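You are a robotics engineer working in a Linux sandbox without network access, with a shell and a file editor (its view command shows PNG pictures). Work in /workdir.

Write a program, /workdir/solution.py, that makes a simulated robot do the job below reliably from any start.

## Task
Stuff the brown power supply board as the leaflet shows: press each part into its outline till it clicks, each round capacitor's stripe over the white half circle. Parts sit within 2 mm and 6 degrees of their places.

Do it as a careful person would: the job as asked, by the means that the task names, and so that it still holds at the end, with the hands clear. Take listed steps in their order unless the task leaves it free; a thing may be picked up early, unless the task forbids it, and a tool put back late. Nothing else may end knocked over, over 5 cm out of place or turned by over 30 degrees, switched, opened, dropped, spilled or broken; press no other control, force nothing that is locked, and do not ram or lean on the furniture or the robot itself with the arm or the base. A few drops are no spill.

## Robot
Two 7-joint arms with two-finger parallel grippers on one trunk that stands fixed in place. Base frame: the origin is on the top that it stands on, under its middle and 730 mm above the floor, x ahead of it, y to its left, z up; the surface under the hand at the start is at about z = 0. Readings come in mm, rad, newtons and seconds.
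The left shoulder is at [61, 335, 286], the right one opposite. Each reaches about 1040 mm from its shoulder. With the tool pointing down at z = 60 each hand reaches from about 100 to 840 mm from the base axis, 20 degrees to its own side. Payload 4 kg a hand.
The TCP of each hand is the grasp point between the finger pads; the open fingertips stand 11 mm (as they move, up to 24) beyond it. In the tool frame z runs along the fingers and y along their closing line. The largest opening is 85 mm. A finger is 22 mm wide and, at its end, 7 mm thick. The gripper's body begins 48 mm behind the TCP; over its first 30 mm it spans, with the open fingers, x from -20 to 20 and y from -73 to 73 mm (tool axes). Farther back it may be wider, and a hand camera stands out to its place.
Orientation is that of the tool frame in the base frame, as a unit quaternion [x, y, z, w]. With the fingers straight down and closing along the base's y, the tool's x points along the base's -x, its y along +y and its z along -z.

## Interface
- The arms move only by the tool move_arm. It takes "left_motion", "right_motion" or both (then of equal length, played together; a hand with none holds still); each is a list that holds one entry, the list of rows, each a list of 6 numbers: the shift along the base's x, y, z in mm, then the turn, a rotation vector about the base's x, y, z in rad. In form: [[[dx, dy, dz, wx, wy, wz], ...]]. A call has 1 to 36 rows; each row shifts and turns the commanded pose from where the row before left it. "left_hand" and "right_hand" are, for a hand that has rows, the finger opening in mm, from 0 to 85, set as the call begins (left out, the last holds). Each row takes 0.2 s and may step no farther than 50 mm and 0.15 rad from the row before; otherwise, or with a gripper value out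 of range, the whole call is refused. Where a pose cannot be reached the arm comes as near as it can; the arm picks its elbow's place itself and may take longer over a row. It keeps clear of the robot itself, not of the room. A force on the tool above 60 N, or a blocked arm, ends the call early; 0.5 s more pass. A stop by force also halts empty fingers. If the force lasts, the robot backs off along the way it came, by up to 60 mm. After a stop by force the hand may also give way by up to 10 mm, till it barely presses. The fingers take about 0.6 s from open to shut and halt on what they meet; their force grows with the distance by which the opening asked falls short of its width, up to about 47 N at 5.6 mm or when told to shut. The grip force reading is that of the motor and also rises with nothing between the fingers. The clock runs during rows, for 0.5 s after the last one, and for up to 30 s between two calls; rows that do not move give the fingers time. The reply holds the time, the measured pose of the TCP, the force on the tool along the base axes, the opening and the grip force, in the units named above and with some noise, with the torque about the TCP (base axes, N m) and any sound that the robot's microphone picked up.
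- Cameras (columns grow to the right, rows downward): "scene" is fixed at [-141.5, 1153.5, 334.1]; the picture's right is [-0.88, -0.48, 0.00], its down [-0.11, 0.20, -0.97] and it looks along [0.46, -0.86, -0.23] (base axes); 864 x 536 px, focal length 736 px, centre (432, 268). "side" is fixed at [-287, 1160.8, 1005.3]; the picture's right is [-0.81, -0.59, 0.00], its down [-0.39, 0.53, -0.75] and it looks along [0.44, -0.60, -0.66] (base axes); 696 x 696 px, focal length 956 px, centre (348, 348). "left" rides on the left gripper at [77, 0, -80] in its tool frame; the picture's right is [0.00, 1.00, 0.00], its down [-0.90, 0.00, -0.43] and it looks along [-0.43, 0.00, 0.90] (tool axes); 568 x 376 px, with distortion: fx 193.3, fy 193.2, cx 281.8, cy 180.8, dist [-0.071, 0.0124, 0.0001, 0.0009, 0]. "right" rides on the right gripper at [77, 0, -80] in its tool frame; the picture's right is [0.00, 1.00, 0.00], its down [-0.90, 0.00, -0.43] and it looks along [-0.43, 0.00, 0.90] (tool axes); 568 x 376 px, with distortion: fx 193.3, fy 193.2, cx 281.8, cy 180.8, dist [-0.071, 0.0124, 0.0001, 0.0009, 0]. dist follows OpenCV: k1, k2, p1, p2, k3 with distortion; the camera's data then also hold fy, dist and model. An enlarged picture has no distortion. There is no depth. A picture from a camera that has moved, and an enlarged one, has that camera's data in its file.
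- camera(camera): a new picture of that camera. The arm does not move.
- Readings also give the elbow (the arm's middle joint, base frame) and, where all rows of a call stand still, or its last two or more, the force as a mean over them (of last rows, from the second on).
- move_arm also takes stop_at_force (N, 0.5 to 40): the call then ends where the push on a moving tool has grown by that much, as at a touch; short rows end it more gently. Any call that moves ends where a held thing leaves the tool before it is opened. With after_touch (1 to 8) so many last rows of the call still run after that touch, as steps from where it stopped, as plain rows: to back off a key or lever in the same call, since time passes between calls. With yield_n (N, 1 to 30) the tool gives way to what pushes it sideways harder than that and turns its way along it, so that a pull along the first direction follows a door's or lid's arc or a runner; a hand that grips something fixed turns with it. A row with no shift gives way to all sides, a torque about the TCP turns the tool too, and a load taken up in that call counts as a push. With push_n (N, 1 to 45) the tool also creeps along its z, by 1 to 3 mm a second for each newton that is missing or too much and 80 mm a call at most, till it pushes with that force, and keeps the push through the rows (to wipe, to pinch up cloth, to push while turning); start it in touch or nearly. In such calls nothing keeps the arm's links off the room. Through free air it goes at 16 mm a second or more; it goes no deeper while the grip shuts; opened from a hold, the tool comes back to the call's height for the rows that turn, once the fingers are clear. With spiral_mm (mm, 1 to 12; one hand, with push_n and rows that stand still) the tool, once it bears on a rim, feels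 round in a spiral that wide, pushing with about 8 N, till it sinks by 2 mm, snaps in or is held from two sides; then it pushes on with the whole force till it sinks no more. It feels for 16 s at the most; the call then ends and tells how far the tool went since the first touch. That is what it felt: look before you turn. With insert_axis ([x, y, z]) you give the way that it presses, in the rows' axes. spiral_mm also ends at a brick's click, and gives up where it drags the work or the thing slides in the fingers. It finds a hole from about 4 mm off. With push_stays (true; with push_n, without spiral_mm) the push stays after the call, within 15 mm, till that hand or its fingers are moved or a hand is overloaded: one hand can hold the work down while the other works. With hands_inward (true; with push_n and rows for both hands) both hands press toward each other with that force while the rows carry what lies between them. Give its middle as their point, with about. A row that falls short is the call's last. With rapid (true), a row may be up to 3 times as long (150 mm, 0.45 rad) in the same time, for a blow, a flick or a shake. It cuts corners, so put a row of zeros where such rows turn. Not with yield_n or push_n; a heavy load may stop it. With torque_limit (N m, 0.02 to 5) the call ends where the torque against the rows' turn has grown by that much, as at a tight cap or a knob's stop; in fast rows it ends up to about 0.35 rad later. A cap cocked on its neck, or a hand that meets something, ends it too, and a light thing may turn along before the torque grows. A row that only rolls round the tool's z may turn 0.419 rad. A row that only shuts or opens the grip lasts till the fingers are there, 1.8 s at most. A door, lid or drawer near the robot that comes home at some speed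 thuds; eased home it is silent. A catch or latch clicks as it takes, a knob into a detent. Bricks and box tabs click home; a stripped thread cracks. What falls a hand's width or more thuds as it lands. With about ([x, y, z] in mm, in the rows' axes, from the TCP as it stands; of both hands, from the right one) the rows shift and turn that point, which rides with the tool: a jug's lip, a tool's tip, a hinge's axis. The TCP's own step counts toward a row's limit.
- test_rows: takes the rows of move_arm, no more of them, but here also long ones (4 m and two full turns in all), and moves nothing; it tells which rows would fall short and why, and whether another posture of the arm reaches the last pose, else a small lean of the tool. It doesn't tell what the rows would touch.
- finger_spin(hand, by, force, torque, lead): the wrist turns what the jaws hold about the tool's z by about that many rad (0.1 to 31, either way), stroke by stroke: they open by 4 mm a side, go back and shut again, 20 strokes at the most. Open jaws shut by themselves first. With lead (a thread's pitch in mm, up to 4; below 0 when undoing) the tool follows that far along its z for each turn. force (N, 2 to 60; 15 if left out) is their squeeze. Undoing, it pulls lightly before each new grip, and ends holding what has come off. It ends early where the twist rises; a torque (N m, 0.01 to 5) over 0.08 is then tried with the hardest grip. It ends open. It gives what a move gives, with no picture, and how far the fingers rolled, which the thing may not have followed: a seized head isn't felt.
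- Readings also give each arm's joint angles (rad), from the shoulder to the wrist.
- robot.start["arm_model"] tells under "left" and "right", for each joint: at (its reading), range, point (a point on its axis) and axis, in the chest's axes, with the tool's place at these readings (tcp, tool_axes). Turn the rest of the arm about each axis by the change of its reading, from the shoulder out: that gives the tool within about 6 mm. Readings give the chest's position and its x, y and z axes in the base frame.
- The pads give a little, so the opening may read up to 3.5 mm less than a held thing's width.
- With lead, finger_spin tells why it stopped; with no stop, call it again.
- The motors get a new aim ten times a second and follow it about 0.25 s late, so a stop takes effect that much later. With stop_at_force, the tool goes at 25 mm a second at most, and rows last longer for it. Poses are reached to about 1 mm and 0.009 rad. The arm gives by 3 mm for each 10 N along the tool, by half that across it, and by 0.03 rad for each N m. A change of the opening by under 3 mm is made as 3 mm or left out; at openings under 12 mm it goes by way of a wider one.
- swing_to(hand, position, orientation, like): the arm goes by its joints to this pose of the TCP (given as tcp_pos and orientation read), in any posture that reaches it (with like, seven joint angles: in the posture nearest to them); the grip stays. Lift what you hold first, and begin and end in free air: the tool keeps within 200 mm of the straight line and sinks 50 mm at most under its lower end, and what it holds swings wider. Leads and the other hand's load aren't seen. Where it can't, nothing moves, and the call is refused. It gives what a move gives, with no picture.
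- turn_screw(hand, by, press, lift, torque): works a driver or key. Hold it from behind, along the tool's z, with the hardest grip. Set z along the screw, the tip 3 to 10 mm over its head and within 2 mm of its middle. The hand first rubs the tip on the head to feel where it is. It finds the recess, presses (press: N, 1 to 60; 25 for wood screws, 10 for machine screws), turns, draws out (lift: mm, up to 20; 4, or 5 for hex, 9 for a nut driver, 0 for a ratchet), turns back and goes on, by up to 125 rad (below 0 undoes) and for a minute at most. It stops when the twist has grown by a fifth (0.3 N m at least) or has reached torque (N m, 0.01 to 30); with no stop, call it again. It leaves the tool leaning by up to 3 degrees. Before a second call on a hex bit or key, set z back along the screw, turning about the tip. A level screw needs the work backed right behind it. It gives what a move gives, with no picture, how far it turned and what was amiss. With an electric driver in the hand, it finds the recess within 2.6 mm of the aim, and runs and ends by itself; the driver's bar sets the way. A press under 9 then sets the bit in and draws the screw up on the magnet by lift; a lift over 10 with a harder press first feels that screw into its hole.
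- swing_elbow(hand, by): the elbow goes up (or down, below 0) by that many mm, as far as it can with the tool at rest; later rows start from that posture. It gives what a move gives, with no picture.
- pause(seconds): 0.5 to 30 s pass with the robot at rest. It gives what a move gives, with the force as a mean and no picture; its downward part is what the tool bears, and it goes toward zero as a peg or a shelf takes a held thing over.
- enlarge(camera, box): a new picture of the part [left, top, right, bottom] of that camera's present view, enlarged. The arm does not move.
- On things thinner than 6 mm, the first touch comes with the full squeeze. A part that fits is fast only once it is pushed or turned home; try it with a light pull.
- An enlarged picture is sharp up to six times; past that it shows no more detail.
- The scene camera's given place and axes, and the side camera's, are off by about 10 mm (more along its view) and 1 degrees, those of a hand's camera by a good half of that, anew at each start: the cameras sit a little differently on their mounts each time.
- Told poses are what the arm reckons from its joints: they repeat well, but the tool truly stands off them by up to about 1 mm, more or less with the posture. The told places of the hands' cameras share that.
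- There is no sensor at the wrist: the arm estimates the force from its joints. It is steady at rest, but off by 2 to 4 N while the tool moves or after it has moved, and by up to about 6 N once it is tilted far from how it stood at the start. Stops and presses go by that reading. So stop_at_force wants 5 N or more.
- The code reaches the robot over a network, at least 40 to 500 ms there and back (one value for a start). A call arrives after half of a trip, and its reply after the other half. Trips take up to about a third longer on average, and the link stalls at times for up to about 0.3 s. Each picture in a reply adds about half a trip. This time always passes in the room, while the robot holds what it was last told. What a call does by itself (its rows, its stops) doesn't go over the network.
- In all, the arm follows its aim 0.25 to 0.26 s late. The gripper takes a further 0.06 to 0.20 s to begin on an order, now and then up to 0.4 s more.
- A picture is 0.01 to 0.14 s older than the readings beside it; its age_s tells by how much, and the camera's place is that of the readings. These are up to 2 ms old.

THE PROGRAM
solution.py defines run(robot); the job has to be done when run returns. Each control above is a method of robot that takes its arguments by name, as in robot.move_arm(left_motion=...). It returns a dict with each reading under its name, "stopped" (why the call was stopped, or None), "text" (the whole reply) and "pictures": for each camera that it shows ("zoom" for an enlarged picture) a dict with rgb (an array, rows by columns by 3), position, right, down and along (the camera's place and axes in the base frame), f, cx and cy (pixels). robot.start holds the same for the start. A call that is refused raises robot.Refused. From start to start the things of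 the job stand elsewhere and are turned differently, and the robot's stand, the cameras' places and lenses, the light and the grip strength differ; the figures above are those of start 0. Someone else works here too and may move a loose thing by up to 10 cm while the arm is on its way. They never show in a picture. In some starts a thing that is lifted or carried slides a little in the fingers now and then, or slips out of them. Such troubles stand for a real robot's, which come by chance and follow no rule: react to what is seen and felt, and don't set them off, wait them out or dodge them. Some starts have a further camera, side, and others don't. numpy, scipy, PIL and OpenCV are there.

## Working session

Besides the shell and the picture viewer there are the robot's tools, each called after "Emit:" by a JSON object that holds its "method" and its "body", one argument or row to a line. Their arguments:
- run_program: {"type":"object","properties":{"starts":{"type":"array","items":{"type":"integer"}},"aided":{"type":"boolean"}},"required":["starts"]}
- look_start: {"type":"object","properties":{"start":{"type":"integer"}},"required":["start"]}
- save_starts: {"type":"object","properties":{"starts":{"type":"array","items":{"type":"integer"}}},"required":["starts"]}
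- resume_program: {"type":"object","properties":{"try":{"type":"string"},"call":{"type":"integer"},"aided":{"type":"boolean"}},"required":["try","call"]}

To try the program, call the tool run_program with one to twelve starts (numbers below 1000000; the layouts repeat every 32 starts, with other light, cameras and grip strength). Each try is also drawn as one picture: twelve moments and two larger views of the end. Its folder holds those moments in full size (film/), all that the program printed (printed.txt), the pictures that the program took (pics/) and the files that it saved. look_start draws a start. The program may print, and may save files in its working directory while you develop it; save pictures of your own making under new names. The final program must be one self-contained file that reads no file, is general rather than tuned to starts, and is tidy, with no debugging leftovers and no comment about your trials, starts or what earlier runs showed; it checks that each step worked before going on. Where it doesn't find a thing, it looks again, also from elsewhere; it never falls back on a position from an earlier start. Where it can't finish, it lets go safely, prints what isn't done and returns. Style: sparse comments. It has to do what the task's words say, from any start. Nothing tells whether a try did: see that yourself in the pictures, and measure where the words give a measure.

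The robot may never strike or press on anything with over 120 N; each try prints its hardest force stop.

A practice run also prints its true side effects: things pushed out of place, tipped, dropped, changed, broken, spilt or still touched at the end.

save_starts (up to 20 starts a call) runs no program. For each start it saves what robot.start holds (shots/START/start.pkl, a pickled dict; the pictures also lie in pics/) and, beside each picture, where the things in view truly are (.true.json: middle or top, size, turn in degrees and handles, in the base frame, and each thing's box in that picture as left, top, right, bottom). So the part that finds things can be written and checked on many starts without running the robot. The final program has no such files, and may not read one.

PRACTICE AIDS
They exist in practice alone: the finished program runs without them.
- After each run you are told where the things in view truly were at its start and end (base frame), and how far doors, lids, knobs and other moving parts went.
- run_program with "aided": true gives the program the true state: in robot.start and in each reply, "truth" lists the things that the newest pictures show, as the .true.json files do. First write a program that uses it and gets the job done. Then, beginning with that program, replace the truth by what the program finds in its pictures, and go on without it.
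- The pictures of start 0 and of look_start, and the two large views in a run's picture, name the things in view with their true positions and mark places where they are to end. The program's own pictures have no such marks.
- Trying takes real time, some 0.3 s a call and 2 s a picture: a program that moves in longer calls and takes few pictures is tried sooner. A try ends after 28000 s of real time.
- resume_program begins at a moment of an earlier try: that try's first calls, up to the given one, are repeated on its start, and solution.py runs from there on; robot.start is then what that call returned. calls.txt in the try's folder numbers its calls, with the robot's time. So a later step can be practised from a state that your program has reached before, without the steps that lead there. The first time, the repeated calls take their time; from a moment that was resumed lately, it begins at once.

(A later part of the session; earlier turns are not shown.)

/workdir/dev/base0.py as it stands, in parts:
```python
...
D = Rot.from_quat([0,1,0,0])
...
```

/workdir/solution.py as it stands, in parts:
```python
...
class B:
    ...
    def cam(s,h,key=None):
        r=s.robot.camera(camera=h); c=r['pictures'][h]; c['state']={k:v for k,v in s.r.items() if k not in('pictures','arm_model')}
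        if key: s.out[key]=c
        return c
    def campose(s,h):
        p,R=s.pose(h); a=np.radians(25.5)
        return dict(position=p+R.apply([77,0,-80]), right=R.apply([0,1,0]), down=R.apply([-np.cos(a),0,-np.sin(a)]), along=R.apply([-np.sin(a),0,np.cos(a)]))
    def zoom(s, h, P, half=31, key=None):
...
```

Emit:
{"method": "run_program", "body": {
  "starts": [0],
  "aided": true
}}

```text
start 0: the program ran to its end; ended at 146 s after 81 calls; force stops 0; side effects: none; picture: runs/005_start0/film.png
truly, at the start (base frame, mm): short white header middle [471.0, 91.0, 5.0], turned 161.0 degrees; long cream header middle [501.0, 638.0, 5.0], turned -60.0 degrees; blue relay middle [475.0, 388.0, 8.0], turned -77.0 degrees; yellow block capacitor middle [44.0, 121.0, 6.0], turned 131.0 degrees; yellow block capacitor middle [159.0, 610.0, 6.0], turned -60.0 degrees; red dipped capacitor middle [571.0, 512.0, 6.0], turned 27.0 degrees; red dipped capacitor middle [474.0, 250.0, 6.0], turned 77.0 degrees; black round capacitor middle [658.0, -79.0, 6.0], turned 160.0 degrees; black round capacitor middle [307.0, 121.0, 6.0], turned 84.0 degrees; green round capacitor middle [184.0, 338.0, 8.0], turned 54.0 degrees; green round capacitor middle [520.0, 492.0, 8.0], turned 177.0 degrees; green round capacitor middle [186.0, 123.0, 8.0], turned 1.0 degrees; copper line choke middle [341.0, 456.0, 17.0], turned -172.0 degrees; copper line choke middle [438.0, 411.0, 9.0], turned 97.0 degrees; small teal transformer middle [444.0, 198.0, 10.0], turned 122.0 degrees; large yellow transformer middle [146.0, 224.0, 17.0], turned 108.0 degrees
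truly, at the end (base frame, mm): short white header middle [471.0, 91.0, 5.0], turned 161.0 degrees; long cream header middle [501.0, 638.0, 5.0], turned -60.0 degrees; blue relay middle [475.0, 388.0, 8.0], turned -77.0 degrees; yellow block capacitor middle [44.0, 121.0, 6.0], turned 131.0 degrees; yellow block capacitor middle [159.0, 610.0, 6.0], turned -60.0 degrees; red dipped capacitor middle [571.0, 512.0, 6.0], turned 27.0 degrees; red dipped capacitor middle [474.0, 250.0, 6.0], turned 77.0 degrees; black round capacitor middle [658.0, -79.0, 6.0], turned 160.0 degrees; black round capacitor middle [307.0, 121.0, 6.0], turned 84.0 degrees; green round capacitor middle [184.0, 338.0, 8.0], turned 54.0 degrees; green round capacitor middle [520.0, 492.0, 8.0], turned 177.0 degrees; green round capacitor middle [186.0, 123.0, 8.0], turned 1.0 degrees; copper line choke middle [341.0, 456.0, 17.0], turned -172.0 degrees; copper line choke middle [438.0, 411.0, 9.0], turned 97.0 degrees; small teal transformer middle [444.0, 198.0, 10.0], turned 122.0 degrees; large yellow transformer middle [146.0, 224.0, 17.0], turned 108.0 degrees
short white header 10.3 [0.944, 0.956, 0.897, 1.531, -0.782, 1.321, -2.995] 0.7948548793792725
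long cream header 18.6 [-0.131, 1.065, 0.915, 1.262, -0.607, 1.34, -2.135] 0.5726022720336914
blue relay 25.4 [0.429, 0.892, 0.93, 1.714, -0.634, 1.176, -2.416] 0.6013946533203125
yellow block capacitor 32.8 [-0.276, 0.695, 0.953, 2.185, -0.503, 0.696, -1.59] 0.5163493156433105
red dipped capacitor 40.2 [0.087, 1.077, 0.894, 1.208, -0.634, 1.403, -2.379] 0.5977473258972168
red dipped capacitor 47.5 [0.702, 0.895, 0.918, 1.707, -0.7, 1.215, -2.67] 0.5497567653656006
black round capacitor 53.9 [1.185, 0.824, 1.021, 1.983, -0.833, 1.145, -2.852] 0.6600747108459473
green round capacitor 62.4 [0.305, 0.405, 0.44, 2.531, -0.276, 0.518, -2.756] 0.571941614151001
green round capacitor 69.7 [-0.028, 0.864, 0.496, 1.45, -0.295, 1.157, -2.573] 0.6655268669128418
green round capacitor 77.7 [1.529, 0.778, 1.215, 2.304, -0.948, 1.096, -2.775] 0.752669095993042
copper line choke 84.9 [0.394, 0.845, 1.119, 1.983, -0.67, 1.08, -2.072] 0.6374905109405518
copper line choke 90.8 [0.44, 0.97, 1.077, 1.693, -0.733, 1.258, -2.283] 0.6254382133483887
small teal transformer 97.3 [0.846, 0.984, 1.065, 1.635, -0.822, 1.346, -2.7] 0.7785859107971191
go left [175. 224.  80.] -> [174.8 223.4 106.4] None time: 104.2
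left_tcp_pos: [174.8, 223.4, 106.4]
left_orientation: [-0.004, 0.991, 0.0, -0.131]
left_contact_force: [0.2, -0.4, 1.0]
left_moment: [0.13, 0.02, 0.11]
left_grip_width: 85.2
left_gripper_force: 0.0
left_joint angles: [1.456, 0.449, 1.285, 2.531, -0.628, 0.871, -2.787]
left_elbow: [90.9, 
large yellow transformer 104.2 [1.456, 0.449, 1.285, 2.531, -0.628, 0.871, -2.787] 0.6208803653717041
hs1 110.9 [1.108, 0.902, 1.03, 1.799, -0.838, 1.257, -2.869] 0.6257085800170898
hs2 118.8 [0.045, 0.66, 1.038, 2.332, -0.565, 0.695, -1.723] 0.5780096054077148
brown 126.3 [0.757, 0.923, 1.016, 1.714, -0.756, 1.269, -2.621] 0.5524568557739258
pad 133.4 [0.138, 0.852, 1.035, 1.904, -0.614, 1.037, -1.962] 0.5071060657501221
pad2 139.2 [0.138, 0.932, 1.009, 1.681, -0.63, 1.173, -2.087] 0.6814587116241455
pad3 145.5 [0.096, 0.757, 1.045, 2.103, -0.585, 0.885, -1.84] 0.5871834754943848
```

```bash
cd /workdir; cat > dev/mont.py <<'EOF'
import sys,cv2,numpy as np,pickle
def mont(ims,cols,path,labels=None):
    h=max(i.shape[0] for i in ims); w=max(i.shape[1] for i in ims)
    rows=(len(ims)+cols-1)//cols
    M=np.zeros((rows*h,cols*w,3),np.uint8)
    for k,i in enumerate(ims):
        y,x=k//cols*h,k%cols*w
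        M[y:y+i.shape[0],x:x+i.shape[1]]=i if i.ndim==3 else i[...,None]
        if labels: cv2.putText(M,str(labels[k]),(x+4,y+14),0,0.45,(0,255,255),1,cv2.LINE_AA)
    cv2.imwrite(path,M)
if __name__=='__main__':
    o=pickle.load(open(sys.argv[1],'rb')); cols=int(sys.argv[2]); crop=int(sys.argv[3]) if len(sys.argv)>3 else 0
    sc=float(sys.argv[4]) if len(sys.argv)>4 else 1
    pat=sys.argv[5] if len(sys.argv)>5 else ''
    import re
    ks=[k for k in o if isinstance(o[k],dict) and 'rgb' in o[k] and re.search(pat,k)]
    ims=[]
    for k in ks:
        i=o[k]['rgb'][:,:,::-1].copy()
        if crop: c=i.shape[1]//2; i=i[:,c-crop:c+crop]
        if o[k].get('cam','left') in('left','right'): i=cv2.rotate(i,cv2.ROTATE_180)
        if sc!=1: i=cv2.resize(i,None,fx=sc,fy=sc,interpolation=cv2.INTER_AREA)
        ims.append(i)
    mont(ims,cols,'/workdir/tmp/a.png',ks)
EOF
python3 dev/mont.py runs/005_start0/pics.pkl 5 190
```

```text
(no output)
```

View /workdir/tmp/a.png

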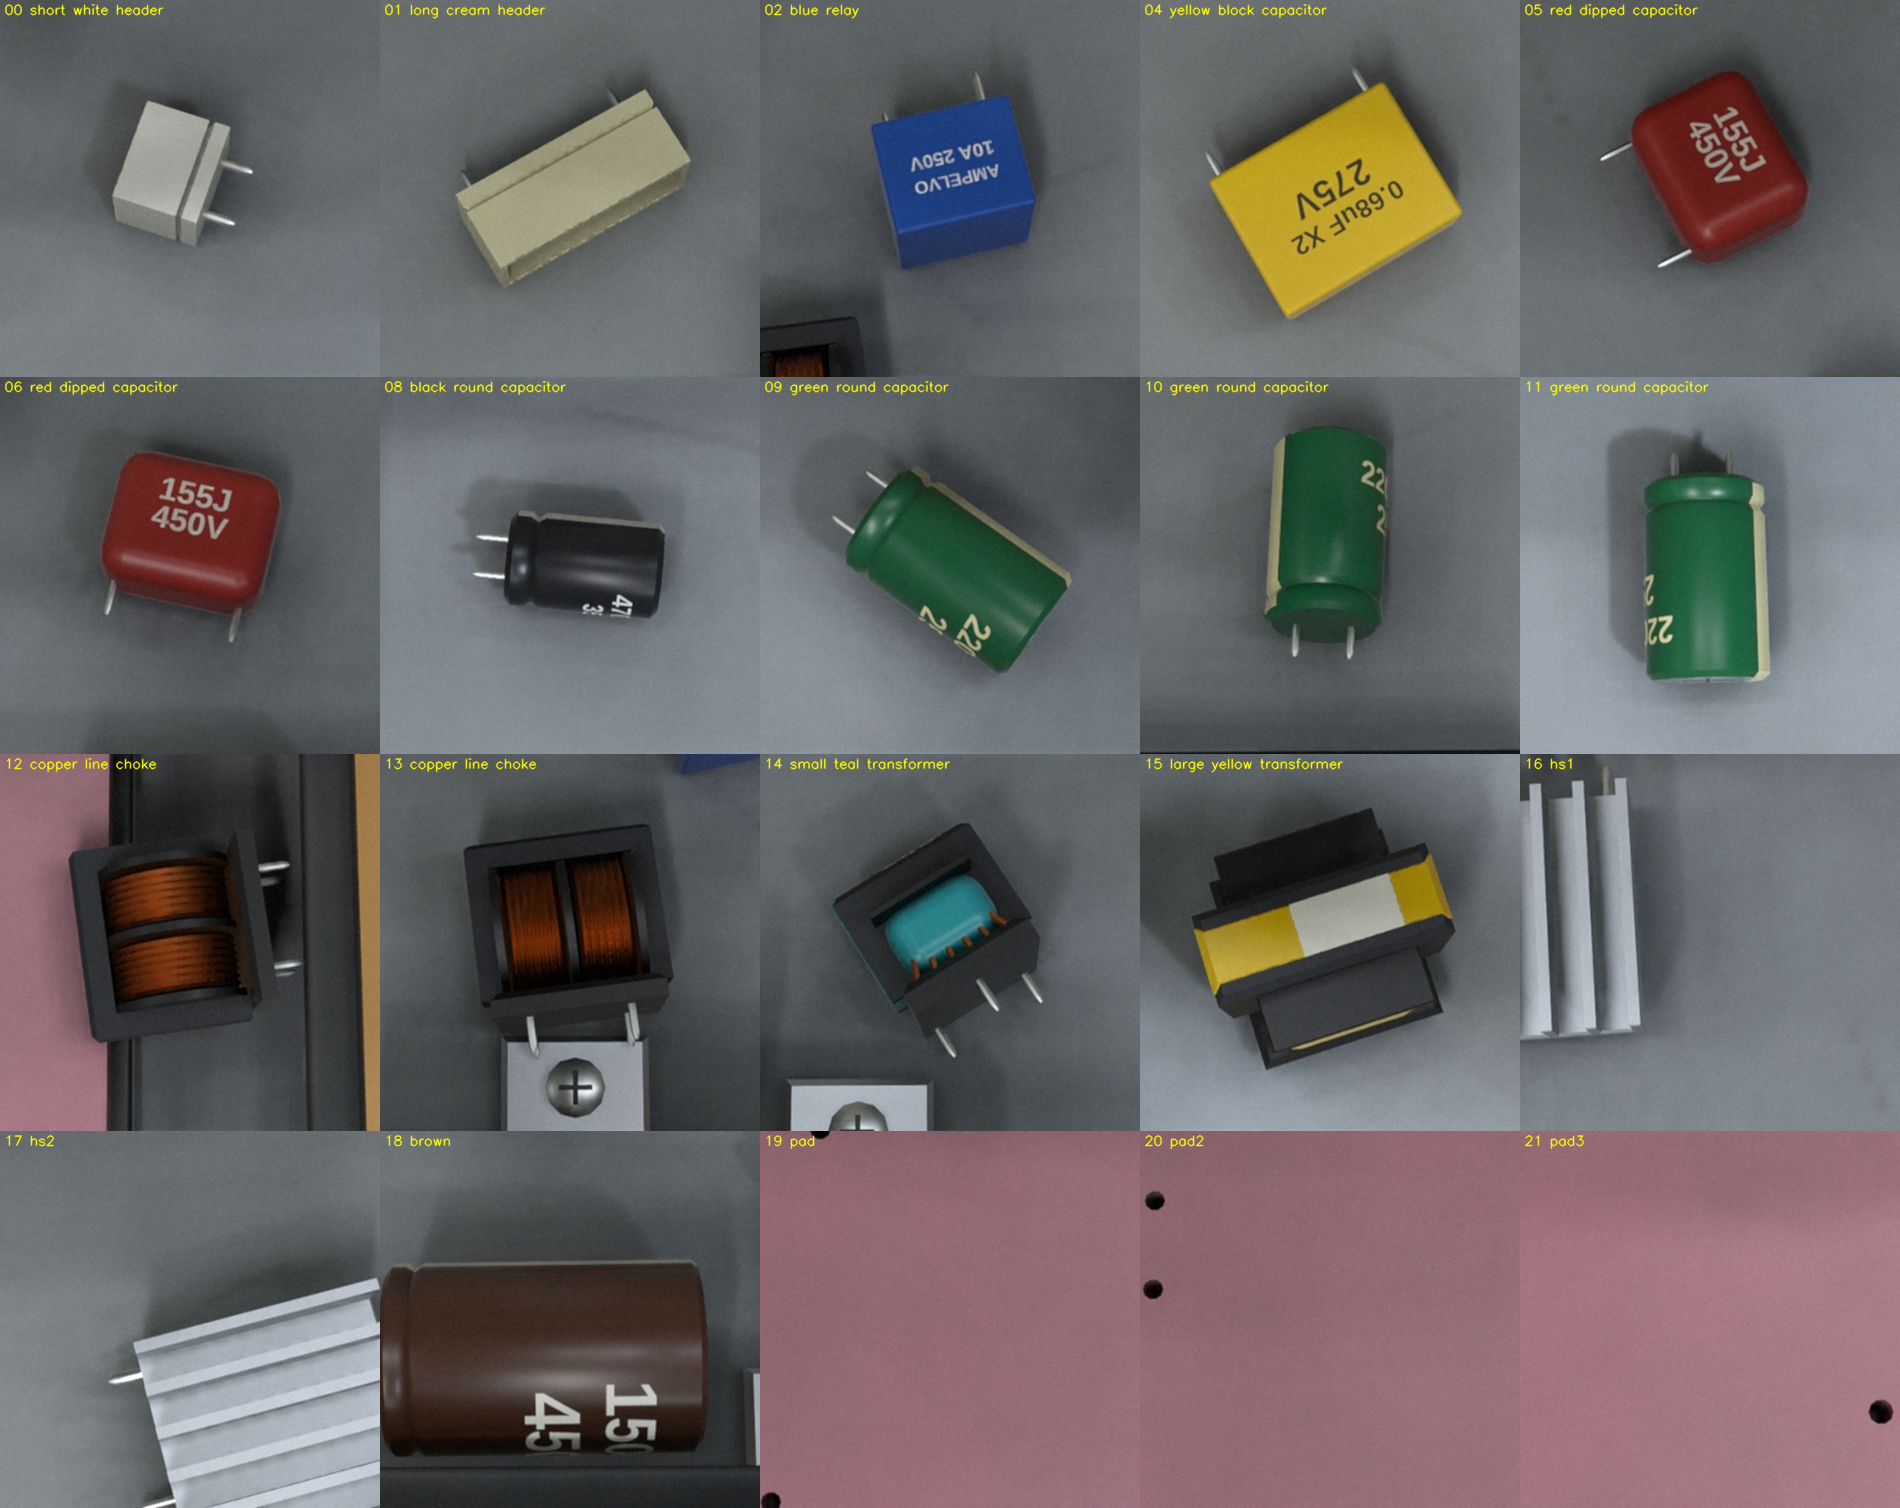

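```bash
cd /workdir; cat > dev/kin.py <<'EOF'
import numpy as np
from scipy.spatial.transform import Rotation as Rot


def rot(v):
    return Rot.from_rotvec(v).as_matrix()


def rotvec(R):
    return Rot.from_matrix(R).as_rotvec()


def frame(R=None, p=(0, 0, 0)):
    T = np.eye(4)
    if R is not None:
        T[:3, :3] = R
    T[:3, 3] = p
    return T


def inv(T):
    return frame(T[:3, :3].T, -T[:3, :3].T @ T[:3, 3])


def apply(T, P):
    return np.asarray(P, float) @ T[:3, :3].T + T[:3, 3]


def unit(v):
    v = np.asarray(v, float)
    return v / np.maximum(np.linalg.norm(v, axis=-1, keepdims=True), 1e-12)


def tool(z, y, p):
    z = unit(z)
    y = unit(y - np.dot(y, z) * z)
    return frame(np.stack([np.cross(y, z), y, z], 1), p)


class Chain:
    def __init__(self, model, chest):
        self.at = np.array(model['at'])
        self.lo, self.hi = np.array(model['range']).T
        self.point = np.array(model['point']) + chest
        self.axis = unit(model['axis'])
        axes = Rot.from_matrix(np.array(model['tool_axes']).T).as_matrix()
        self.tcp = frame(axes, np.array(model['tcp']) + chest)
        self.skew = [np.cross(np.eye(3), a) for a in self.axis]

    def forward(self, Q):
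        Q = np.atleast_2d(Q) - self.at
        R = np.tile(np.eye(3), (len(Q), 1, 1))
        t = np.zeros((len(Q), 3))
        points, axes = [], []
        for j, K in enumerate(self.skew):
            points.append(R @ self.point[j] + t)
            axes.append(R @ self.axis[j])
            s, c = np.sin(Q[:, j, None, None]), np.cos(Q[:, j, None, None])
            R = R @ (np.eye(3) + s * K + (1 - c) * (K @ K))
            t = points[-1] - R @ self.point[j]
        T = np.tile(np.eye(4), (len(Q), 1, 1))
        T[:, :3, :3] = R @ self.tcp[:3, :3]
        T[:, :3, 3] = R @ self.tcp[:3, 3] + t
        return T, np.stack(points, 1), np.stack(axes, 1)

    def solve(self, goals, seeds, margin=0.06, rounds=40):
        goals = np.asarray(goals).reshape(-1, 4, 4)
        Q = np.array(np.broadcast_to(seeds, (len(goals), 7)))
        lo, hi = self.lo + margin, self.hi - margin
        for _ in range(rounds):
            T, P, A = self.forward(Q)
            turn = Rot.from_matrix(goals[:, :3, :3] @ T[:, :3, :3].transpose(0, 2, 1)).as_rotvec()
            e = np.hstack([(goals[:, :3, 3] - T[:, :3, 3]) / 300, turn])
            if np.abs(e).max() < 1e-4:
                break
            J = np.concatenate([np.cross(A, T[:, None, :3, 3] - P) / 300, A], 2)
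            for _ in range(2):
                step = (J @ np.linalg.solve(J.transpose(0, 2, 1) @ J + 2e-3 * np.eye(6), e[..., None]))[..., 0]
                J = J * ~(((Q <= lo) & (step < 0)) | ((Q >= hi) & (step > 0)))[..., None]
            step /= np.maximum(1, np.abs(step).max(1, keepdims=True) / 0.5)
            Q = np.clip(Q + step, lo, hi)
        return Q, np.abs(e).max(1) < 2e-3
EOF
cat > dev/base1.py <<'EOF'
import time, pickle
class B:
    def __init__(s, robot, start=None):
        s.robot=robot; s.r=robot.start; s.out={}
        st=start or robot.start
        s.chain={h:Chain(st['arm_model'][h], np.array(st['chest position'])) for h in ('left','right')}
        s.cams=st['pictures']; s.cmd={}
    def T(s,h): return frame(Rot.from_quat(s.r[h+'_orientation']).as_matrix(), s.r[h+'_tcp_pos'])
    def q(s,h): return np.array(s.r[h+'_joint angles'])
    def rep(s,h,tag=''):
        r=s.r; print(tag,'t',r['time'],h,r[h+'_tcp_pos'],'F',r[h+'_contact_force'],'M',r[h+'_moment'],'w',r[h+'_grip_width'],r[h+'_gripper_force'],'stop',r['stopped'],'|',s.extra())
    def extra(s):
        return ' / '.join(l for l in s.r['text'].split('\n') if not l.startswith(('left','right','chest','time')))
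    def go(s, h, G, step=40, still=2, **kw):
        T=s.T(h); d=G[:3,3]-T[:3,3]; w=rotvec(G[:3,:3]@T[:3,:3].T)
        n = int(max(1, np.ceil(np.linalg.norm(d)/step), np.ceil(np.linalg.norm(w)/0.14)))
        rows = [list(map(float, list(d/n)+list(w/n)))]*n + [[0]*6]*still
        s.r = s.robot.move_arm(**{h+'_motion':[rows]}, **kw)
        E=inv(G)@s.T(h)
        if s.r['stopped'] or np.linalg.norm(E[:3,3])>2: s.rep(h,'go short %s'%np.round(G[:3,3]))
        return s.r
    def rel(s,h,d,n=1,still=0,w=(0,0,0),**kw):
        rows=[[float(v)/n for v in list(d)+list(w)]]*n+[[0]*6]*still
        s.r = s.robot.move_arm(**{h+'_motion':[rows]}, **kw); return s.r
    def swing(s,h,G,seed=None):
        c=s.chain[h]; q0=s.q(h)
        rng=np.random.default_rng(0)
        seeds=np.array([q0 if seed is None else seed]*24); seeds[1:]+=rng.normal(0,0.7,(23,7)); seeds=np.clip(seeds,c.lo,c.hi)
        Q,ok=c.solve([G]*24,seeds)
        _,P,_=c.forward(Q)
        cost=np.abs(Q-(q0 if seed is None else seed)).sum(1)+100*~ok+np.maximum(0,500-P[:,3,2])/50
        q=Q[cost.argmin()]
        t0=s.r['time']; t=time.time()
        try:
            s.r=s.robot.swing_to(hand=h,position=G[:3,3].tolist(),orientation=Rot.from_matrix(G[:3,:3]).as_quat().tolist(),like=q.tolist())
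        except s.robot.Refused as e:
            print('REFUSED',h,np.round(G[:3,3]),ok[cost.argmin()],np.round(q,2),e); return False
        E=inv(G)@s.T(h)
        print('swing',h,np.round(G[:3,3]),'dq',np.abs(q-q0).max().round(2),'dt',round(s.r['time']-t0,1),'real',round(time.time()-t,1),'err',E[:3,3].round(1),rotvec(E[:3,:3]).round(3),'q',s.q(h),'qerr',np.abs(s.q(h)-q).max().round(3),s.r['stopped'],s.extra())
        return True
    def grip(s,h,w,n=4):
        s.r = s.robot.move_arm(**{h+'_motion':[[[0]*6]*n], h+'_hand':w}); return s.r
    def cam(s,h,key=None):
        r=s.robot.camera(camera=h); c=r['pictures'][h]; c['state']={k:v for k,v in s.r.items() if k not in('pictures','arm_model')}; c['cam']=h; c['truth']=r.get('truth')
        if key: s.out[key]=c
        return c
    def zoom(s, h, P, half=31, key=None):
        cam=dict(s.cams[h]); H,W=cam['rgb'].shape[:2]
        if h in ('left','right'):
            C=s.T(h)@MOUNT; cam.update(position=C[:3,3],right=C[:3,0],down=C[:3,1],along=C[:3,2])
        d = np.array(P)-cam['position']
        x = d@cam['right']/(d@cam['along']); y = d@cam['down']/(d@cam['along'])
        k = cam.get('dist',[0,0]); r2=x*x+y*y; sc=1+k[0]*r2+k[1]*r2*r2
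        u = cam['f']*x*sc+cam['cx']; v = cam['f']*y*sc+cam['cy']
        hw=half*W/H
        u=min(max(u,hw),W-hw); v=min(max(v,half),H-half)
        r=s.robot.enlarge(camera=h, box=[int(u-hw),int(v-half),int(u+hw),int(v+half)])
        c=r['pictures']['zoom']; c['state']={k:v for k,v in s.r.items() if k not in('pictures','arm_model')}; c['cam']=h; c['truth']=r.get('truth'); c['keys']=list(r)
        if key: s.out[key]=c
        return c
    def save(s): pickle.dump(s.out, open('pics.pkl','wb'))
_a=np.radians(25.5)
MOUNT=tool([-np.sin(_a),0,np.cos(_a)],np.array([-np.cos(_a),0,-np.sin(_a)]),[77,0,-80])
def look(P,dist,az,el,roll=0):
    az,el,roll=np.radians([az,el,roll])
    d=np.array([np.cos(az)*np.cos(el),np.sin(az)*np.cos(el),-np.sin(el)])
    C=tool(d,np.array([np.cos(az)*np.sin(el),np.sin(az)*np.sin(el),np.cos(el)]),np.array(P)-dist*d)@frame(rot([0,0,roll]))
    return C@inv(MOUNT)
DOWN=np.diag([-1.,1,-1])
EOF
cat dev/kin.py dev/base1.py > solution.py; cat >> solution.py <<'EOF'
def run(robot):
    b=B(robot)
    print(MOUNT)
    for h in ('left','right'):
        if h=='left': b.swing('right',frame(DOWN,[350,-250,320]))
        else: b.swing('left',frame(DOWN,[250,650,320]))
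        for i,(az,el) in enumerate([(0,90),(90,80),(-90,80),(30,55),(180,90),(-45,65),(60,62)]):
            if h=='right' and i==2: az=-50
            if not b.swing(h,look([330,300,20],230,az,el)): continue
            b.r=robot.pause(seconds=0.5)
            b.zoom(h,[330,300,20],110,'%s %d w'%(h,i))
            for j,P in enumerate([(290,230),(290,370),(370,230),(370,370)]):
                b.zoom(h,[*P,20],50,'%s %d %d'%(h,i,j))
    print(b.out['left 0 0']['keys'])
    b.save()
EOF
```

```text
(no output)
```

Emit:
{"method": "run_program", "body": {
  "starts": [0],
  "aided": true
}}

```text
start 0: the program ran to its end; ended at 136 s after 82 calls; force stops 0; side effects: none; picture: runs/006_start0/film.png
truly, at the start (base frame, mm): short white header middle [471.0, 91.0, 5.0], turned 161.0 degrees; long cream header middle [501.0, 638.0, 5.0], turned -60.0 degrees; blue relay middle [475.0, 388.0, 8.0], turned -77.0 degrees; yellow block capacitor middle [44.0, 121.0, 6.0], turned 131.0 degrees; yellow block capacitor middle [159.0, 610.0, 6.0], turned -60.0 degrees; red dipped capacitor middle [571.0, 512.0, 6.0], turned 27.0 degrees; red dipped capacitor middle [474.0, 250.0, 6.0], turned 77.0 degrees; black round capacitor middle [658.0, -79.0, 6.0], turned 160.0 degrees; black round capacitor middle [307.0, 121.0, 6.0], turned 84.0 degrees; green round capacitor middle [184.0, 338.0, 8.0], turned 54.0 degrees; green round capacitor middle [520.0, 492.0, 8.0], turned 177.0 degrees; green round capacitor middle [186.0, 123.0, 8.0], turned 1.0 degrees; copper line choke middle [341.0, 456.0, 17.0], turned -172.0 degrees; copper line choke middle [438.0, 411.0, 9.0], turned 97.0 degrees; small teal transformer middle [444.0, 198.0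, 10.0], turned 122.0 degrees; large yellow transformer middle [146.0, 224.0, 17.0], turned 108.0 degrees
truly, at the end (base frame, mm): short white header middle [471.0, 91.0, 5.0], turned 161.0 degrees; long cream header middle [501.0, 638.0, 5.0], turned -60.0 degrees; blue relay middle [475.0, 388.0, 8.0], turned -77.0 degrees; yellow block capacitor middle [44.0, 121.0, 6.0], turned 131.0 degrees; yellow block capacitor middle [159.0, 610.0, 6.0], turned -60.0 degrees; red dipped capacitor middle [571.0, 512.0, 6.0], turned 27.0 degrees; red dipped capacitor middle [474.0, 250.0, 6.0], turned 77.0 degrees; black round capacitor middle [307.0, 121.0, 6.0], turned 84.0 degrees; green round capacitor middle [184.0, 338.0, 8.0], turned 54.0 degrees; green round capacitor middle [520.0, 492.0, 8.0], turned 177.0 degrees; green round capacitor middle [186.0, 123.0, 8.0], turned 1.0 degrees; copper line choke middle [341.0, 456.0, 17.0], turned -172.0 degrees; copper line choke middle [438.0, 411.0, 9.0], turned 97.0 degrees; small teal transformer middle [444.0, 198.0, 10.0], turned 122.0 degrees; large yellow transformer middle [146.0, 224.0, 17.0], turned 108.0 degrees; finned heat sink middle [365.0, 139.0, 8.0], turned -86.0 degrees
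.002] q [ 0.415 -0.016  0.152  1.833  0.     1.323  2.876] qerr 0.067 None 
swing left [365. 300. 145.] dq 0.43 dt 2.2 real 1.0 err [0.1 0.2 0.3] [0.    0.001 0.   ] q [ 0.553  0.627  0.733  1.833 -0.342  1.304 -2.798] qerr 0.009 None 
swing left [330. 313. 149.] dq 1.3 dt 7.6 real 2.0 err [-0.1  0.  -0.6] [ 0.005 -0.003 -0.002] q [ 0.714  1.194  2.03   2.311 -0.955  1.892 -3.005] qerr 0.017 None 
swing left [330. 287. 149.] dq 2.25 dt 10.6 real 3.2 err [ 0.4 -0.2  0.1] [-0.004 -0.003 -0.001] q [ 1.436  0.998  1.829  2.258 -0.784  1.194 -0.778] qerr 0.032 None 
swing left [293. 279. 142.] dq 2.76 dt 12.4 real 3.9 err [-0.2  0.2  0. ] [-0.004  0.001 -0.002] q [ 0.265  0.065 -0.122  2.471  0.283  0.525  1.99 ] qerr 0.059 None 
REFUSED left [295. 300. 145.] False [-1.23 -0.25 -1.21  2.47 -0.45  0.48  0.36] it found no way there; nothing moved
swing left [315. 315. 148.] dq 1.32 dt 7.8 real 1.8 err [ 0.1 -0.1 -0. ] [ 0.003 -0.001  0.001] q [-0.993  0.581 -1.463  2.292  0.74   0.939  2.978] qerr 0.021 None 
swing left [316. 276. 147.] dq 1.82 dt 9.5 real 2.7 err [ 0.1 -0.3  0.3] [ 0.    -0.     0.004] q [-0.714  0.389 -1.211  2.295  0.588  0.792  1.189] qerr 0.03 None 
swing left [250. 650. 320.] dq 2.4 dt 13.0 real 4.2 err [ 0.1  0.  -0.1] [ 0.    -0.006  0.002] q [-0.342  0.187  0.848  1.667  2.995 -1.351  1.215] qerr 0.033 None 
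REFUSED right [365. 300. 145.] False [ 1.02  1.37  1.66  0.09 -2.04  1.96  2.09] it found no way there; nothing moved
REFUSED right [330. 313. 149.] False [-1.77 -0.99 -2.99  0.88  0.1   1.36  2.99] it found no way there; nothing moved
swing right [338. 290. 149.] dq 1.5 dt 6.4 real 2.4 err [ 0.4 -0.1  0.1] [ 0.003 -0.004 -0.004] q [ 1.061  0.962  0.075  0.864 -0.333  1.251  1.347] qerr 0.054 None 
swing right [293. 279. 142.] dq 1.05 dt 7.4 real 1.7 err [-0.2 -0.1  0.3] [-0.001  0.002  0.002] q [1.265 0.862 0.023 1.075 0.103 1.084 2.37 ] qerr 0.05 None 
swing right [295. 300. 145.] dq 3.88 dt 15.5 real 4.9 err [ 0.3  0.3 -0.2] [-0.002  0.005 -0.   ] q [ 1.491  0.951  0.197  0.97   0.309  1.161 -1.494] qerr 0.028 None 
swing right [315. 315. 148.] dq 2.67 dt 12.0 real 3.8 err [0.4 0.1 0.2] [-0.004 -0.003  0.005] q [ 1.192  1.117  0.005  0.497 -0.007  1.524  1.162] qerr 0.023 None 
swing right [316. 276. 147.] dq 1.83 dt 9.4 real 2.6 err [ 0.2 -0.2 -0.1] [ 0.    -0.     0.004] q [ 1.136  0.944 -0.093  0.88   0.086  1.278  2.972] qerr 0.042 None 
['stopped', 'text', '3.59 times; it has an f, cx and cy of its own', 'truth', 'pictures']
```

```bash
cd /workdir; cat > dev/holes0.py <<'EOF'
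import sys; sys.path.insert(0,'dev')
import pickle, cv2, numpy as np
from kin import *
from scipy.optimize import least_squares
o=pickle.load(open('runs/006_start0/pics.pkl','rb'))
def camT(c): return frame(Rot.from_matrix(np.stack([c['right'],c['down'],c['along']],1)).as_matrix(),c['position'])
def toolT(c,h): s=c['state']; return frame(Rot.from_quat(s[h+'_orientation']).as_matrix(),s[h+'_tcp_pos'])
for k in list(o)[::5]:
    c=o[k]; M=inv(toolT(c,c['cam']))@camT(c); print(k,M[:3,3].round(2),np.degrees(rotvec(M[:3,:3])).round(2),c['f'],c['cx'],c['cy'])
def ortho(c,C,z,x0,x1,y0,y1,s):
    X,Y=np.meshgrid(np.arange(x0,x1,1/s),np.arange(y0,y1,1/s),indexing='ij')
    P=apply(inv(C),np.stack([X,Y,np.full_like(X,z)],-1))
    u=c['f']*P[...,0]/P[...,2]+c['cx']; v=c['f']*P[...,1]/P[...,2]+c['cy']
    return cv2.remap(c['rgb'],u.astype('f4'),v.astype('f4'),cv2.INTER_LINEAR)
from mont import mont
ims=[ortho(o[k],camT(o[k]),20,200,460,120,480,1.6)[::-1,::-1,::-1].copy() for k in o if k.endswith('w')]
mont(ims[:6]+ims[6:9],3,'tmp/a.png',[k for k in o if k.endswith('w')])
EOF
python3 dev/holes0.py
```

```text
left 0 w [ 76.74   0.49 -81.26] [-19.82 -20.05  88.3 ] 307.0 285.4 187.8
left 1 w [ 76.7   -0.44 -80.97] [-19.84 -19.89  88.35] 306.9 285.3 189.6
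left 2 w [ 77.63   0.75 -80.84] [-20.13 -20.16  88.37] 307.2 286.3 187.8
left 3 w [ 75.94   0.13 -80.75] [-19.85 -20.    88.38] 306.9 287.2 189.6
left 5 w [ 76.84   0.64 -81.1 ] [-20.05 -20.1   88.27] 307.5 284.5 189.6
left 6 w [ 75.81  -0.4  -81.01] [-19.82 -19.9   88.28] 306.9 285.3 189.6
right 2 w [ 76.86   1.   -80.39] [-19.9  -20.11  88.37] 307.5 284.5 189.6
right 3 w [ 76.36   0.48 -79.96] [-19.89 -19.97  88.26] 306.9 285.3 189.6
right 4 w [ 77.24  -0.71 -79.98] [-20.08 -19.89  88.24] 307.2 286.3 187.8
right 5 w [ 76.93   0.85 -80.34] [-19.97 -20.04  88.34] 307.2 286.3 189.6
right 6 w [ 7.633e+01  2.000e-02 -8.013e+01] [-19.86 -19.94  88.33] 306.9 285.3 189.6
```

View /workdir/tmp/a.png

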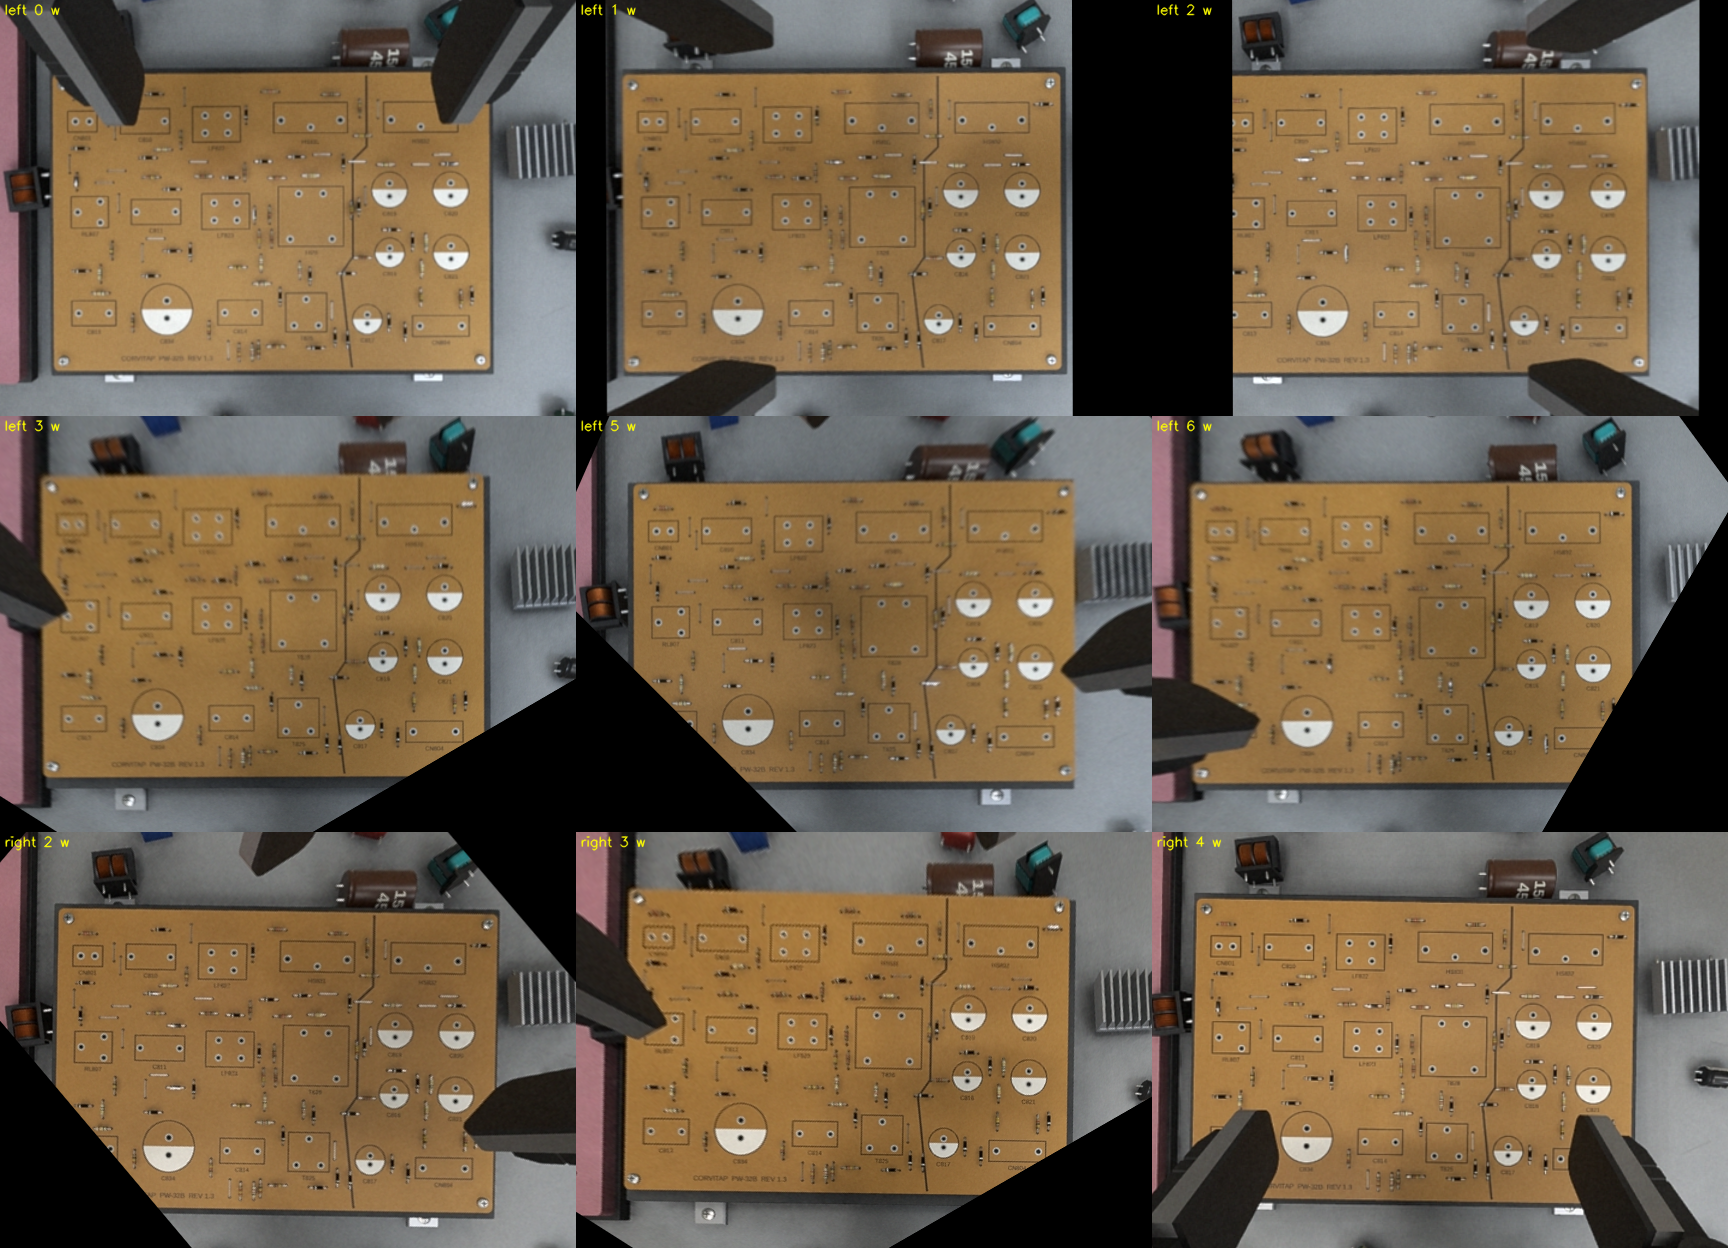

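```bash
cd /workdir; cat > dev/holes1.py <<'EOF'
import sys; sys.path.insert(0,'dev')
import pickle, cv2, numpy as np
from kin import *
from scipy.optimize import least_squares
np.set_printoptions(suppress=True,linewidth=160)
o=pickle.load(open('runs/006_start0/pics.pkl','rb'))
def camT(c): return frame(Rot.from_matrix(np.stack([c['right'],c['down'],c['along']],1)).as_matrix(),c['position'])
def toolT(c,h): s=c['state']; return frame(Rot.from_quat(s[h+'_orientation']).as_matrix(),s[h+'_tcp_pos'])
_a=np.radians(25.5)
MOUNT=tool([-np.sin(_a),0,np.cos(_a)],np.array([-np.cos(_a),0,-np.sin(_a)]),[77,0,-80])
for k in list(o)[::5]:
    for kk in (k,k[:-1]+'3'):
        c=o[kk]; T=camT(c)@inv(MOUNT); print(kk,(T[:3,3]-toolT(c,c['cam'])[:3,3]).round(2),end=' ')
    print()
def proj(c,C,P):
    P=apply(inv(C),P); return np.stack([c['f']*P[...,0]/P[...,2]+c['cx'],c['f']*P[...,1]/P[...,2]+c['cy']],-1)
def detect(c,C,z,s=5):
    x0,x1,y0,y1=200,460,120,480
    X,Y=np.meshgrid(np.arange(x0,x1,1/s),np.arange(y0,y1,1/s),indexing='ij')
    uv=proj(c,C,np.stack([X,Y,np.full_like(X,z)],-1)).astype('f4')
    im=cv2.remap(c['rgb'],uv[...,0],uv[...,1],cv2.INTER_CUBIC).astype('f4')
    g=im[...,2]
    n=int(2.0*s); yy,xx=np.mgrid[-n:n+1,-n:n+1]/s; r=np.hypot(xx,yy)
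    t=np.where(r<1.15,0.,1.).astype('f4'); t=cv2.GaussianBlur(t,(0,0),1.2)
    m=(r<1.75).astype('f4')
    R=cv2.matchTemplate(g,t,cv2.TM_CCOEFF_NORMED,mask=m); R[~np.isfinite(R)]=0
    R[cv2.erode((im.sum(2)>0).astype('u1'),np.ones((25,25)))[n:-n,n:-n]==0]=0
    pk=np.argwhere((R==cv2.dilate(R,np.ones((11,11))))&(R>0.75)&(R<1.01))
    out=[]
    for i,j in pk:
        if min(i,j)<1 or i>=R.shape[0]-1 or j>=R.shape[1]-1: continue
        if g[i:i+2*n+1,j:j+2*n+1][(r>1.3)&(r<1.7)].mean()<g[i+n,j+n]+40: continue
        di=0.5*(R[i-1,j]-R[i+1,j])/(R[i-1,j]-2*R[i,j]+R[i+1,j]); dj=0.5*(R[i,j-1]-R[i,j+1])/(R[i,j-1]-2*R[i,j]+R[i,j+1])
        out.append([x0+(i+di+n)/s,y0+(j+dj+n)/s,z,R[i,j]])
    return np.array(out)
det={k:detect(c,camT(c),22) for k,c in o.items() if not k.endswith('w')}
print({k:len(v) for k,v in det.items()})
# initial map
allp=np.vstack([det['left 0 %d'%j] for j in range(4)])
H=[]
for p in allp:
    if all(np.hypot(*(p[:2]-q))>1.5 for q in H): H.append(p[:2])
H=np.array(H)
# add the hidden ones from left 1
def align(d,H):
    best=max(((np.linalg.norm(d[:,None,:2]+t-H[None],axis=2).min(1)<1.8).sum(),tuple(t)) for t in (H[None]-d[:,None,:2]).reshape(-1,2) if np.hypot(*t)<14)
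    t=np.array(best[1]); A=np.vstack([np.eye(2),t])
    for _ in range(4):
        q=np.c_[d[:,:2],np.ones(len(d))]@A; D=np.linalg.norm(q[:,None]-H[None],axis=2); i=D.argmin(1); m=D.min(1)<1.8
        A=np.linalg.lstsq(np.c_[d[m,:2],np.ones(m.sum())],H[i[m]],rcond=None)[0]
    return q,i,m
for k in ['left 1 3','left 1 2','left 2 2','left 2 3']:
    q,i,m=align(det[k],H); H=np.vstack([H,q[~m]])
obs=[]
for k,d in det.items():
    q,i,m=align(d,H); c=o[k]; obs.append((k,i[m],proj(c,camT(c),d[m,:3])))
cnt=np.bincount(np.concatenate([i for _,i,_ in obs]),minlength=len(H)); print(len(H),cnt)
def delta(v): return frame(rot(np.array(v[3:])/100),v[:3])
for mode in ('cam','tool','free'):
    poses=sorted(set(k[:-2] for k in det))
    def res(x):
        E={'left':delta(x[:6]),'right':delta(x[6:12])}; P=np.c_[x[15:15+2*len(H)].reshape(-1,2),np.zeros(len(H))]
        P[:,2]=x[12]+x[13]*(P[:,0]-330)/100+x[14]*(P[:,1]-300)/100
        off=x[15+2*len(H):].reshape(-1,6); r=[]
        for k,i,uv in obs:
            c=o[k]; h=c['cam']; T=camT(c)@inv(MOUNT)
            if mode=='tool': T[:3,3]=toolT(c,h)[:3,3]
            f=off[poses.index(k[:-2])]; T[:3,3]+=f[:3]; T[:3,:3]=rot(f[3:]/100)@T[:3,:3]
            r.append((proj(c,T@E[h]@MOUNT,P[i])-uv).ravel()/0.2)
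        r.append((off/([0.7]*3+[0.1]*3 if mode=='free' else [0.7]*3+[0.001]*3)).ravel())
        return np.concatenate(r)
    x=np.r_[np.zeros(12),22,0,0,H.ravel(),np.zeros(6*len(poses))]
    s=least_squares(res,x,loss='soft_l1'); x=s.x
    print(mode,'rms px',0.2*np.sqrt(np.mean(res(x)**2)),'L',x[:6].round(2),'R',x[6:12].round(2),'z',x[12:15].round(3))
    print(x[15+2*len(H):].reshape(-1,6).round(2))
P=x[15:15+2*len(H)].reshape(-1,2)[cnt>3]
print(len(P)); np.save('tmp/holes.npy',P)
print(P[np.lexsort((P[:,0],-P[:,1].round(-1)))].round(2))
EOF
python3 dev/holes1.py
```

```text
left 0 w [0.65 0.34 0.97] left 0 3 [0.65 0.34 0.97] 
left 1 w [0.43 0.27 0.7 ] left 1 3 [0.43 0.27 0.7 ] 
left 2 w [0.7  0.08 1.15] left 2 3 [0.7  0.08 1.15] 
left 3 w [0.72 0.38 0.76] left 3 3 [0.72 0.38 0.77] 
left 5 w [0.72 0.26 1.23] left 5 3 [0.72 0.26 1.23] 
left 6 w [0.78 0.61 0.82] left 6 3 [0.78 0.61 0.82] 
right 2 w [0.77 0.31 0.35] right 2 3 [0.77 0.31 0.35] 
right 3 w [ 0.21  0.74 -0.06] right 3 3 [0.21 0.74 0.04] 
right 4 w [0.24 0.38 0.08] right 4 3 [0.24 0.37 0.08] 
right 5 w [0.63 0.5  0.35] right 5 3 [0.63 0.51 0.35] 
right 6 w [ 0.26  0.44 -0.01] right 6 3 [ 0.25  0.44 -0.01] 
{'left 0 0': 19, 'left 0 1': 20, 'left 0 2': 13, 'left 0 3': 19, 'left 1 0': 15, 'left 1 1': 21, 'left 1 2': 16, 'left 1 3': 18, 'left 2 0': 21, 'left 2 1': 15, 'left 2 2': 18, 'left 2 3': 15, 'left 3 0': 14, 'left 3 1': 38, 'left 3 2': 21, 'left 3 3': 52, 'left 5 0': 21, 'left 5 1': 14, 'left 5 2': 24, 'left 5 3': 17, 'left 6 0': 15, 'left 6 1': 39, 'left 6 2': 16, 'left 6 3': 42, 'right 2 0': 16, 'right 2 1': 16, 'right 2 2': 13, 'right 2 3': 15, 'right 3 0': 15, 'right 3 1': 28, 'right 3 2': 17, 'right 3 3': 33, 'right 4 0': 17, 'right 4 1': 18, 'right 4 2': 10, 'right 4 3': 20, 'right 5 0': 17, 'right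 5 1': 11, 'right 5 2': 19, 'right 5 3': 15, 'right 6 0': 15, 'right 6 1': 31, 'right 6 2': 12, 'right 6 3': 31}
50 [12  7 11 11 11 10 17 16 18 19 15 13 18 20 22 24 27 21 22 10  4  8 12 11 11 19 22 21 22 14 22 19 21 20 17 14  9 10 11  5  5 17 20 12 11 14 14 17 16  8]
cam rms px 0.32363511110903187 L [ 31.72  -0.29 -64.92  -0.32   0.19   0.32] R [ 27.99   6.37 -64.96   0.47   0.21  -1.59] z [34.353 -0.005 -0.161]
[[ 0.03  0.18 -0.11  0.   -0.   -0.  ]
 [-0.08  0.59  0.17 -0.    0.   -0.  ]
 [ 0.23  0.43 -0.25  0.   -0.   -0.  ]
 [-0.21  0.09  0.19 -0.   -0.    0.  ]
 [-0.09 -0.22 -0.23 -0.    0.    0.  ]
 [ 0.32 -0.43  0.14 -0.   -0.    0.  ]
 [-0.38 -0.06 -0.18 -0.   -0.   -0.  ]
 [ 0.05 -0.11  0.21  0.    0.   -0.  ]
 [ 0.08 -0.22  0.02  0.   -0.    0.  ]
 [ 0.21 -0.15 -0.22  0.   -0.   -0.  ]
 [-0.18  0.01  0.25  0.    0.    0.  ]]
tool rms px 0.324134238802358 L [-3.75 -0.18  8.3  -0.32  0.19  0.31] R [-6.46  5.04  8.81  0.48  0.2  -1.6 ] z [30.436  0.006 -0.162]
[[-0.03  0.18  0.05  0.   -0.   -0.  ]
 [-0.13 -0.03 -0.17 -0.    0.   -0.  ]
 [ 0.29  0.3   0.06  0.   -0.   -0.  ]
 [ 0.14 -0.13  0.03 -0.   -0.    0.  ]
 [ 0.13 -0.17  0.02 -0.    0.    0.  ]
 [ 0.39 -0.14  0.11 -0.   -0.    0.  ]
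 [-0.13 -0.01 -0.03  0.   -0.   -0.  ]
 [-0.18  0.02 -0.    0.    0.   -0.  ]
 [-0.2   0.11 -0.13  0.   -0.    0.  ]
 [ 0.01 -0.12  0.01  0.    0.   -0.  ]
 [-0.24 -0.    0.05  0.    0.    0.  ]]
free rms px 0.3211978920751372 L [ 42.85  -0.26 -88.06  -0.29   0.19   0.31] R [ 38.8    6.84 -88.05   0.47   0.22  -1.61] z [35.33  -0.019 -0.227]
[[-0.    0.12 -0.11  0.03 -0.04 -0.02]
 [-0.05  0.72  0.2  -0.    0.   -0.05]
 [ 0.26  0.42 -0.23  0.02 -0.   -0.03]
 [-0.26  0.2   0.17 -0.03 -0.    0.01]
 [-0.13 -0.2  -0.18 -0.01  0.    0.05]
 [ 0.38 -0.43  0.08 -0.02 -0.02  0.02]
 [-0.42 -0.09 -0.15 -0.03 -0.01 -0.02]
 [ 0.08 -0.13  0.19  0.01  0.04  0.  ]
 [ 0.06 -0.29  0.04  0.02  0.01  0.04]
 [ 0.23 -0.11 -0.18  0.01  0.    0.  ]
 [-0.16 -0.01  0.18  0.01  0.01  0.  ]]
50
[[239.78 478.7 ]
 [325.65 479.15]
 [402.63 480.69]
 [402.64 468.84]
 [316.77 459.89]
 [334.55 459.89]
 [239.79 452.87]
 [402.67 438.12]
 [325.67 429.2 ]
 [235.32 403.58]
 [250.13 403.58]
 [325.69 395.79]
 [402.67 404.73]
 [392.32 370.32]
 [407.14 370.33]
 [318.3  362.87]
 [333.11 362.87]
 [239.84 354.27]
 [392.31 351.08]
 [407.15 351.09]
 [318.31 343.62]
 [333.11 343.63]
 [239.86 328.43]
 [402.7  305.94]
 [228.77 295.49]
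 [302.04 298.5 ]
 [250.99 285.15]
 [340.56 291.11]
 [396.79 280.8 ]
 [228.79 274.8 ]
 [340.57 270.4 ]
 [302.09 263.  ]
 [402.72 255.63]
 [230.31 233.34]
 [237.69 233.35]
 [456.75 224.4 ]
 [286.57 214.12]
 [293.97 214.12]
 [338.06 214.15]
 [349.09 214.15]
 [402.76 212.69]
 [452.17 212.92]
 [228.09 188.89]
 [396.85 187.54]
 [284.78 162.29]
 [295.81 162.3 ]
 [338.07 162.34]
 [349.11 162.34]
 [402.78 162.34]
 [228.12 153.36]]
```

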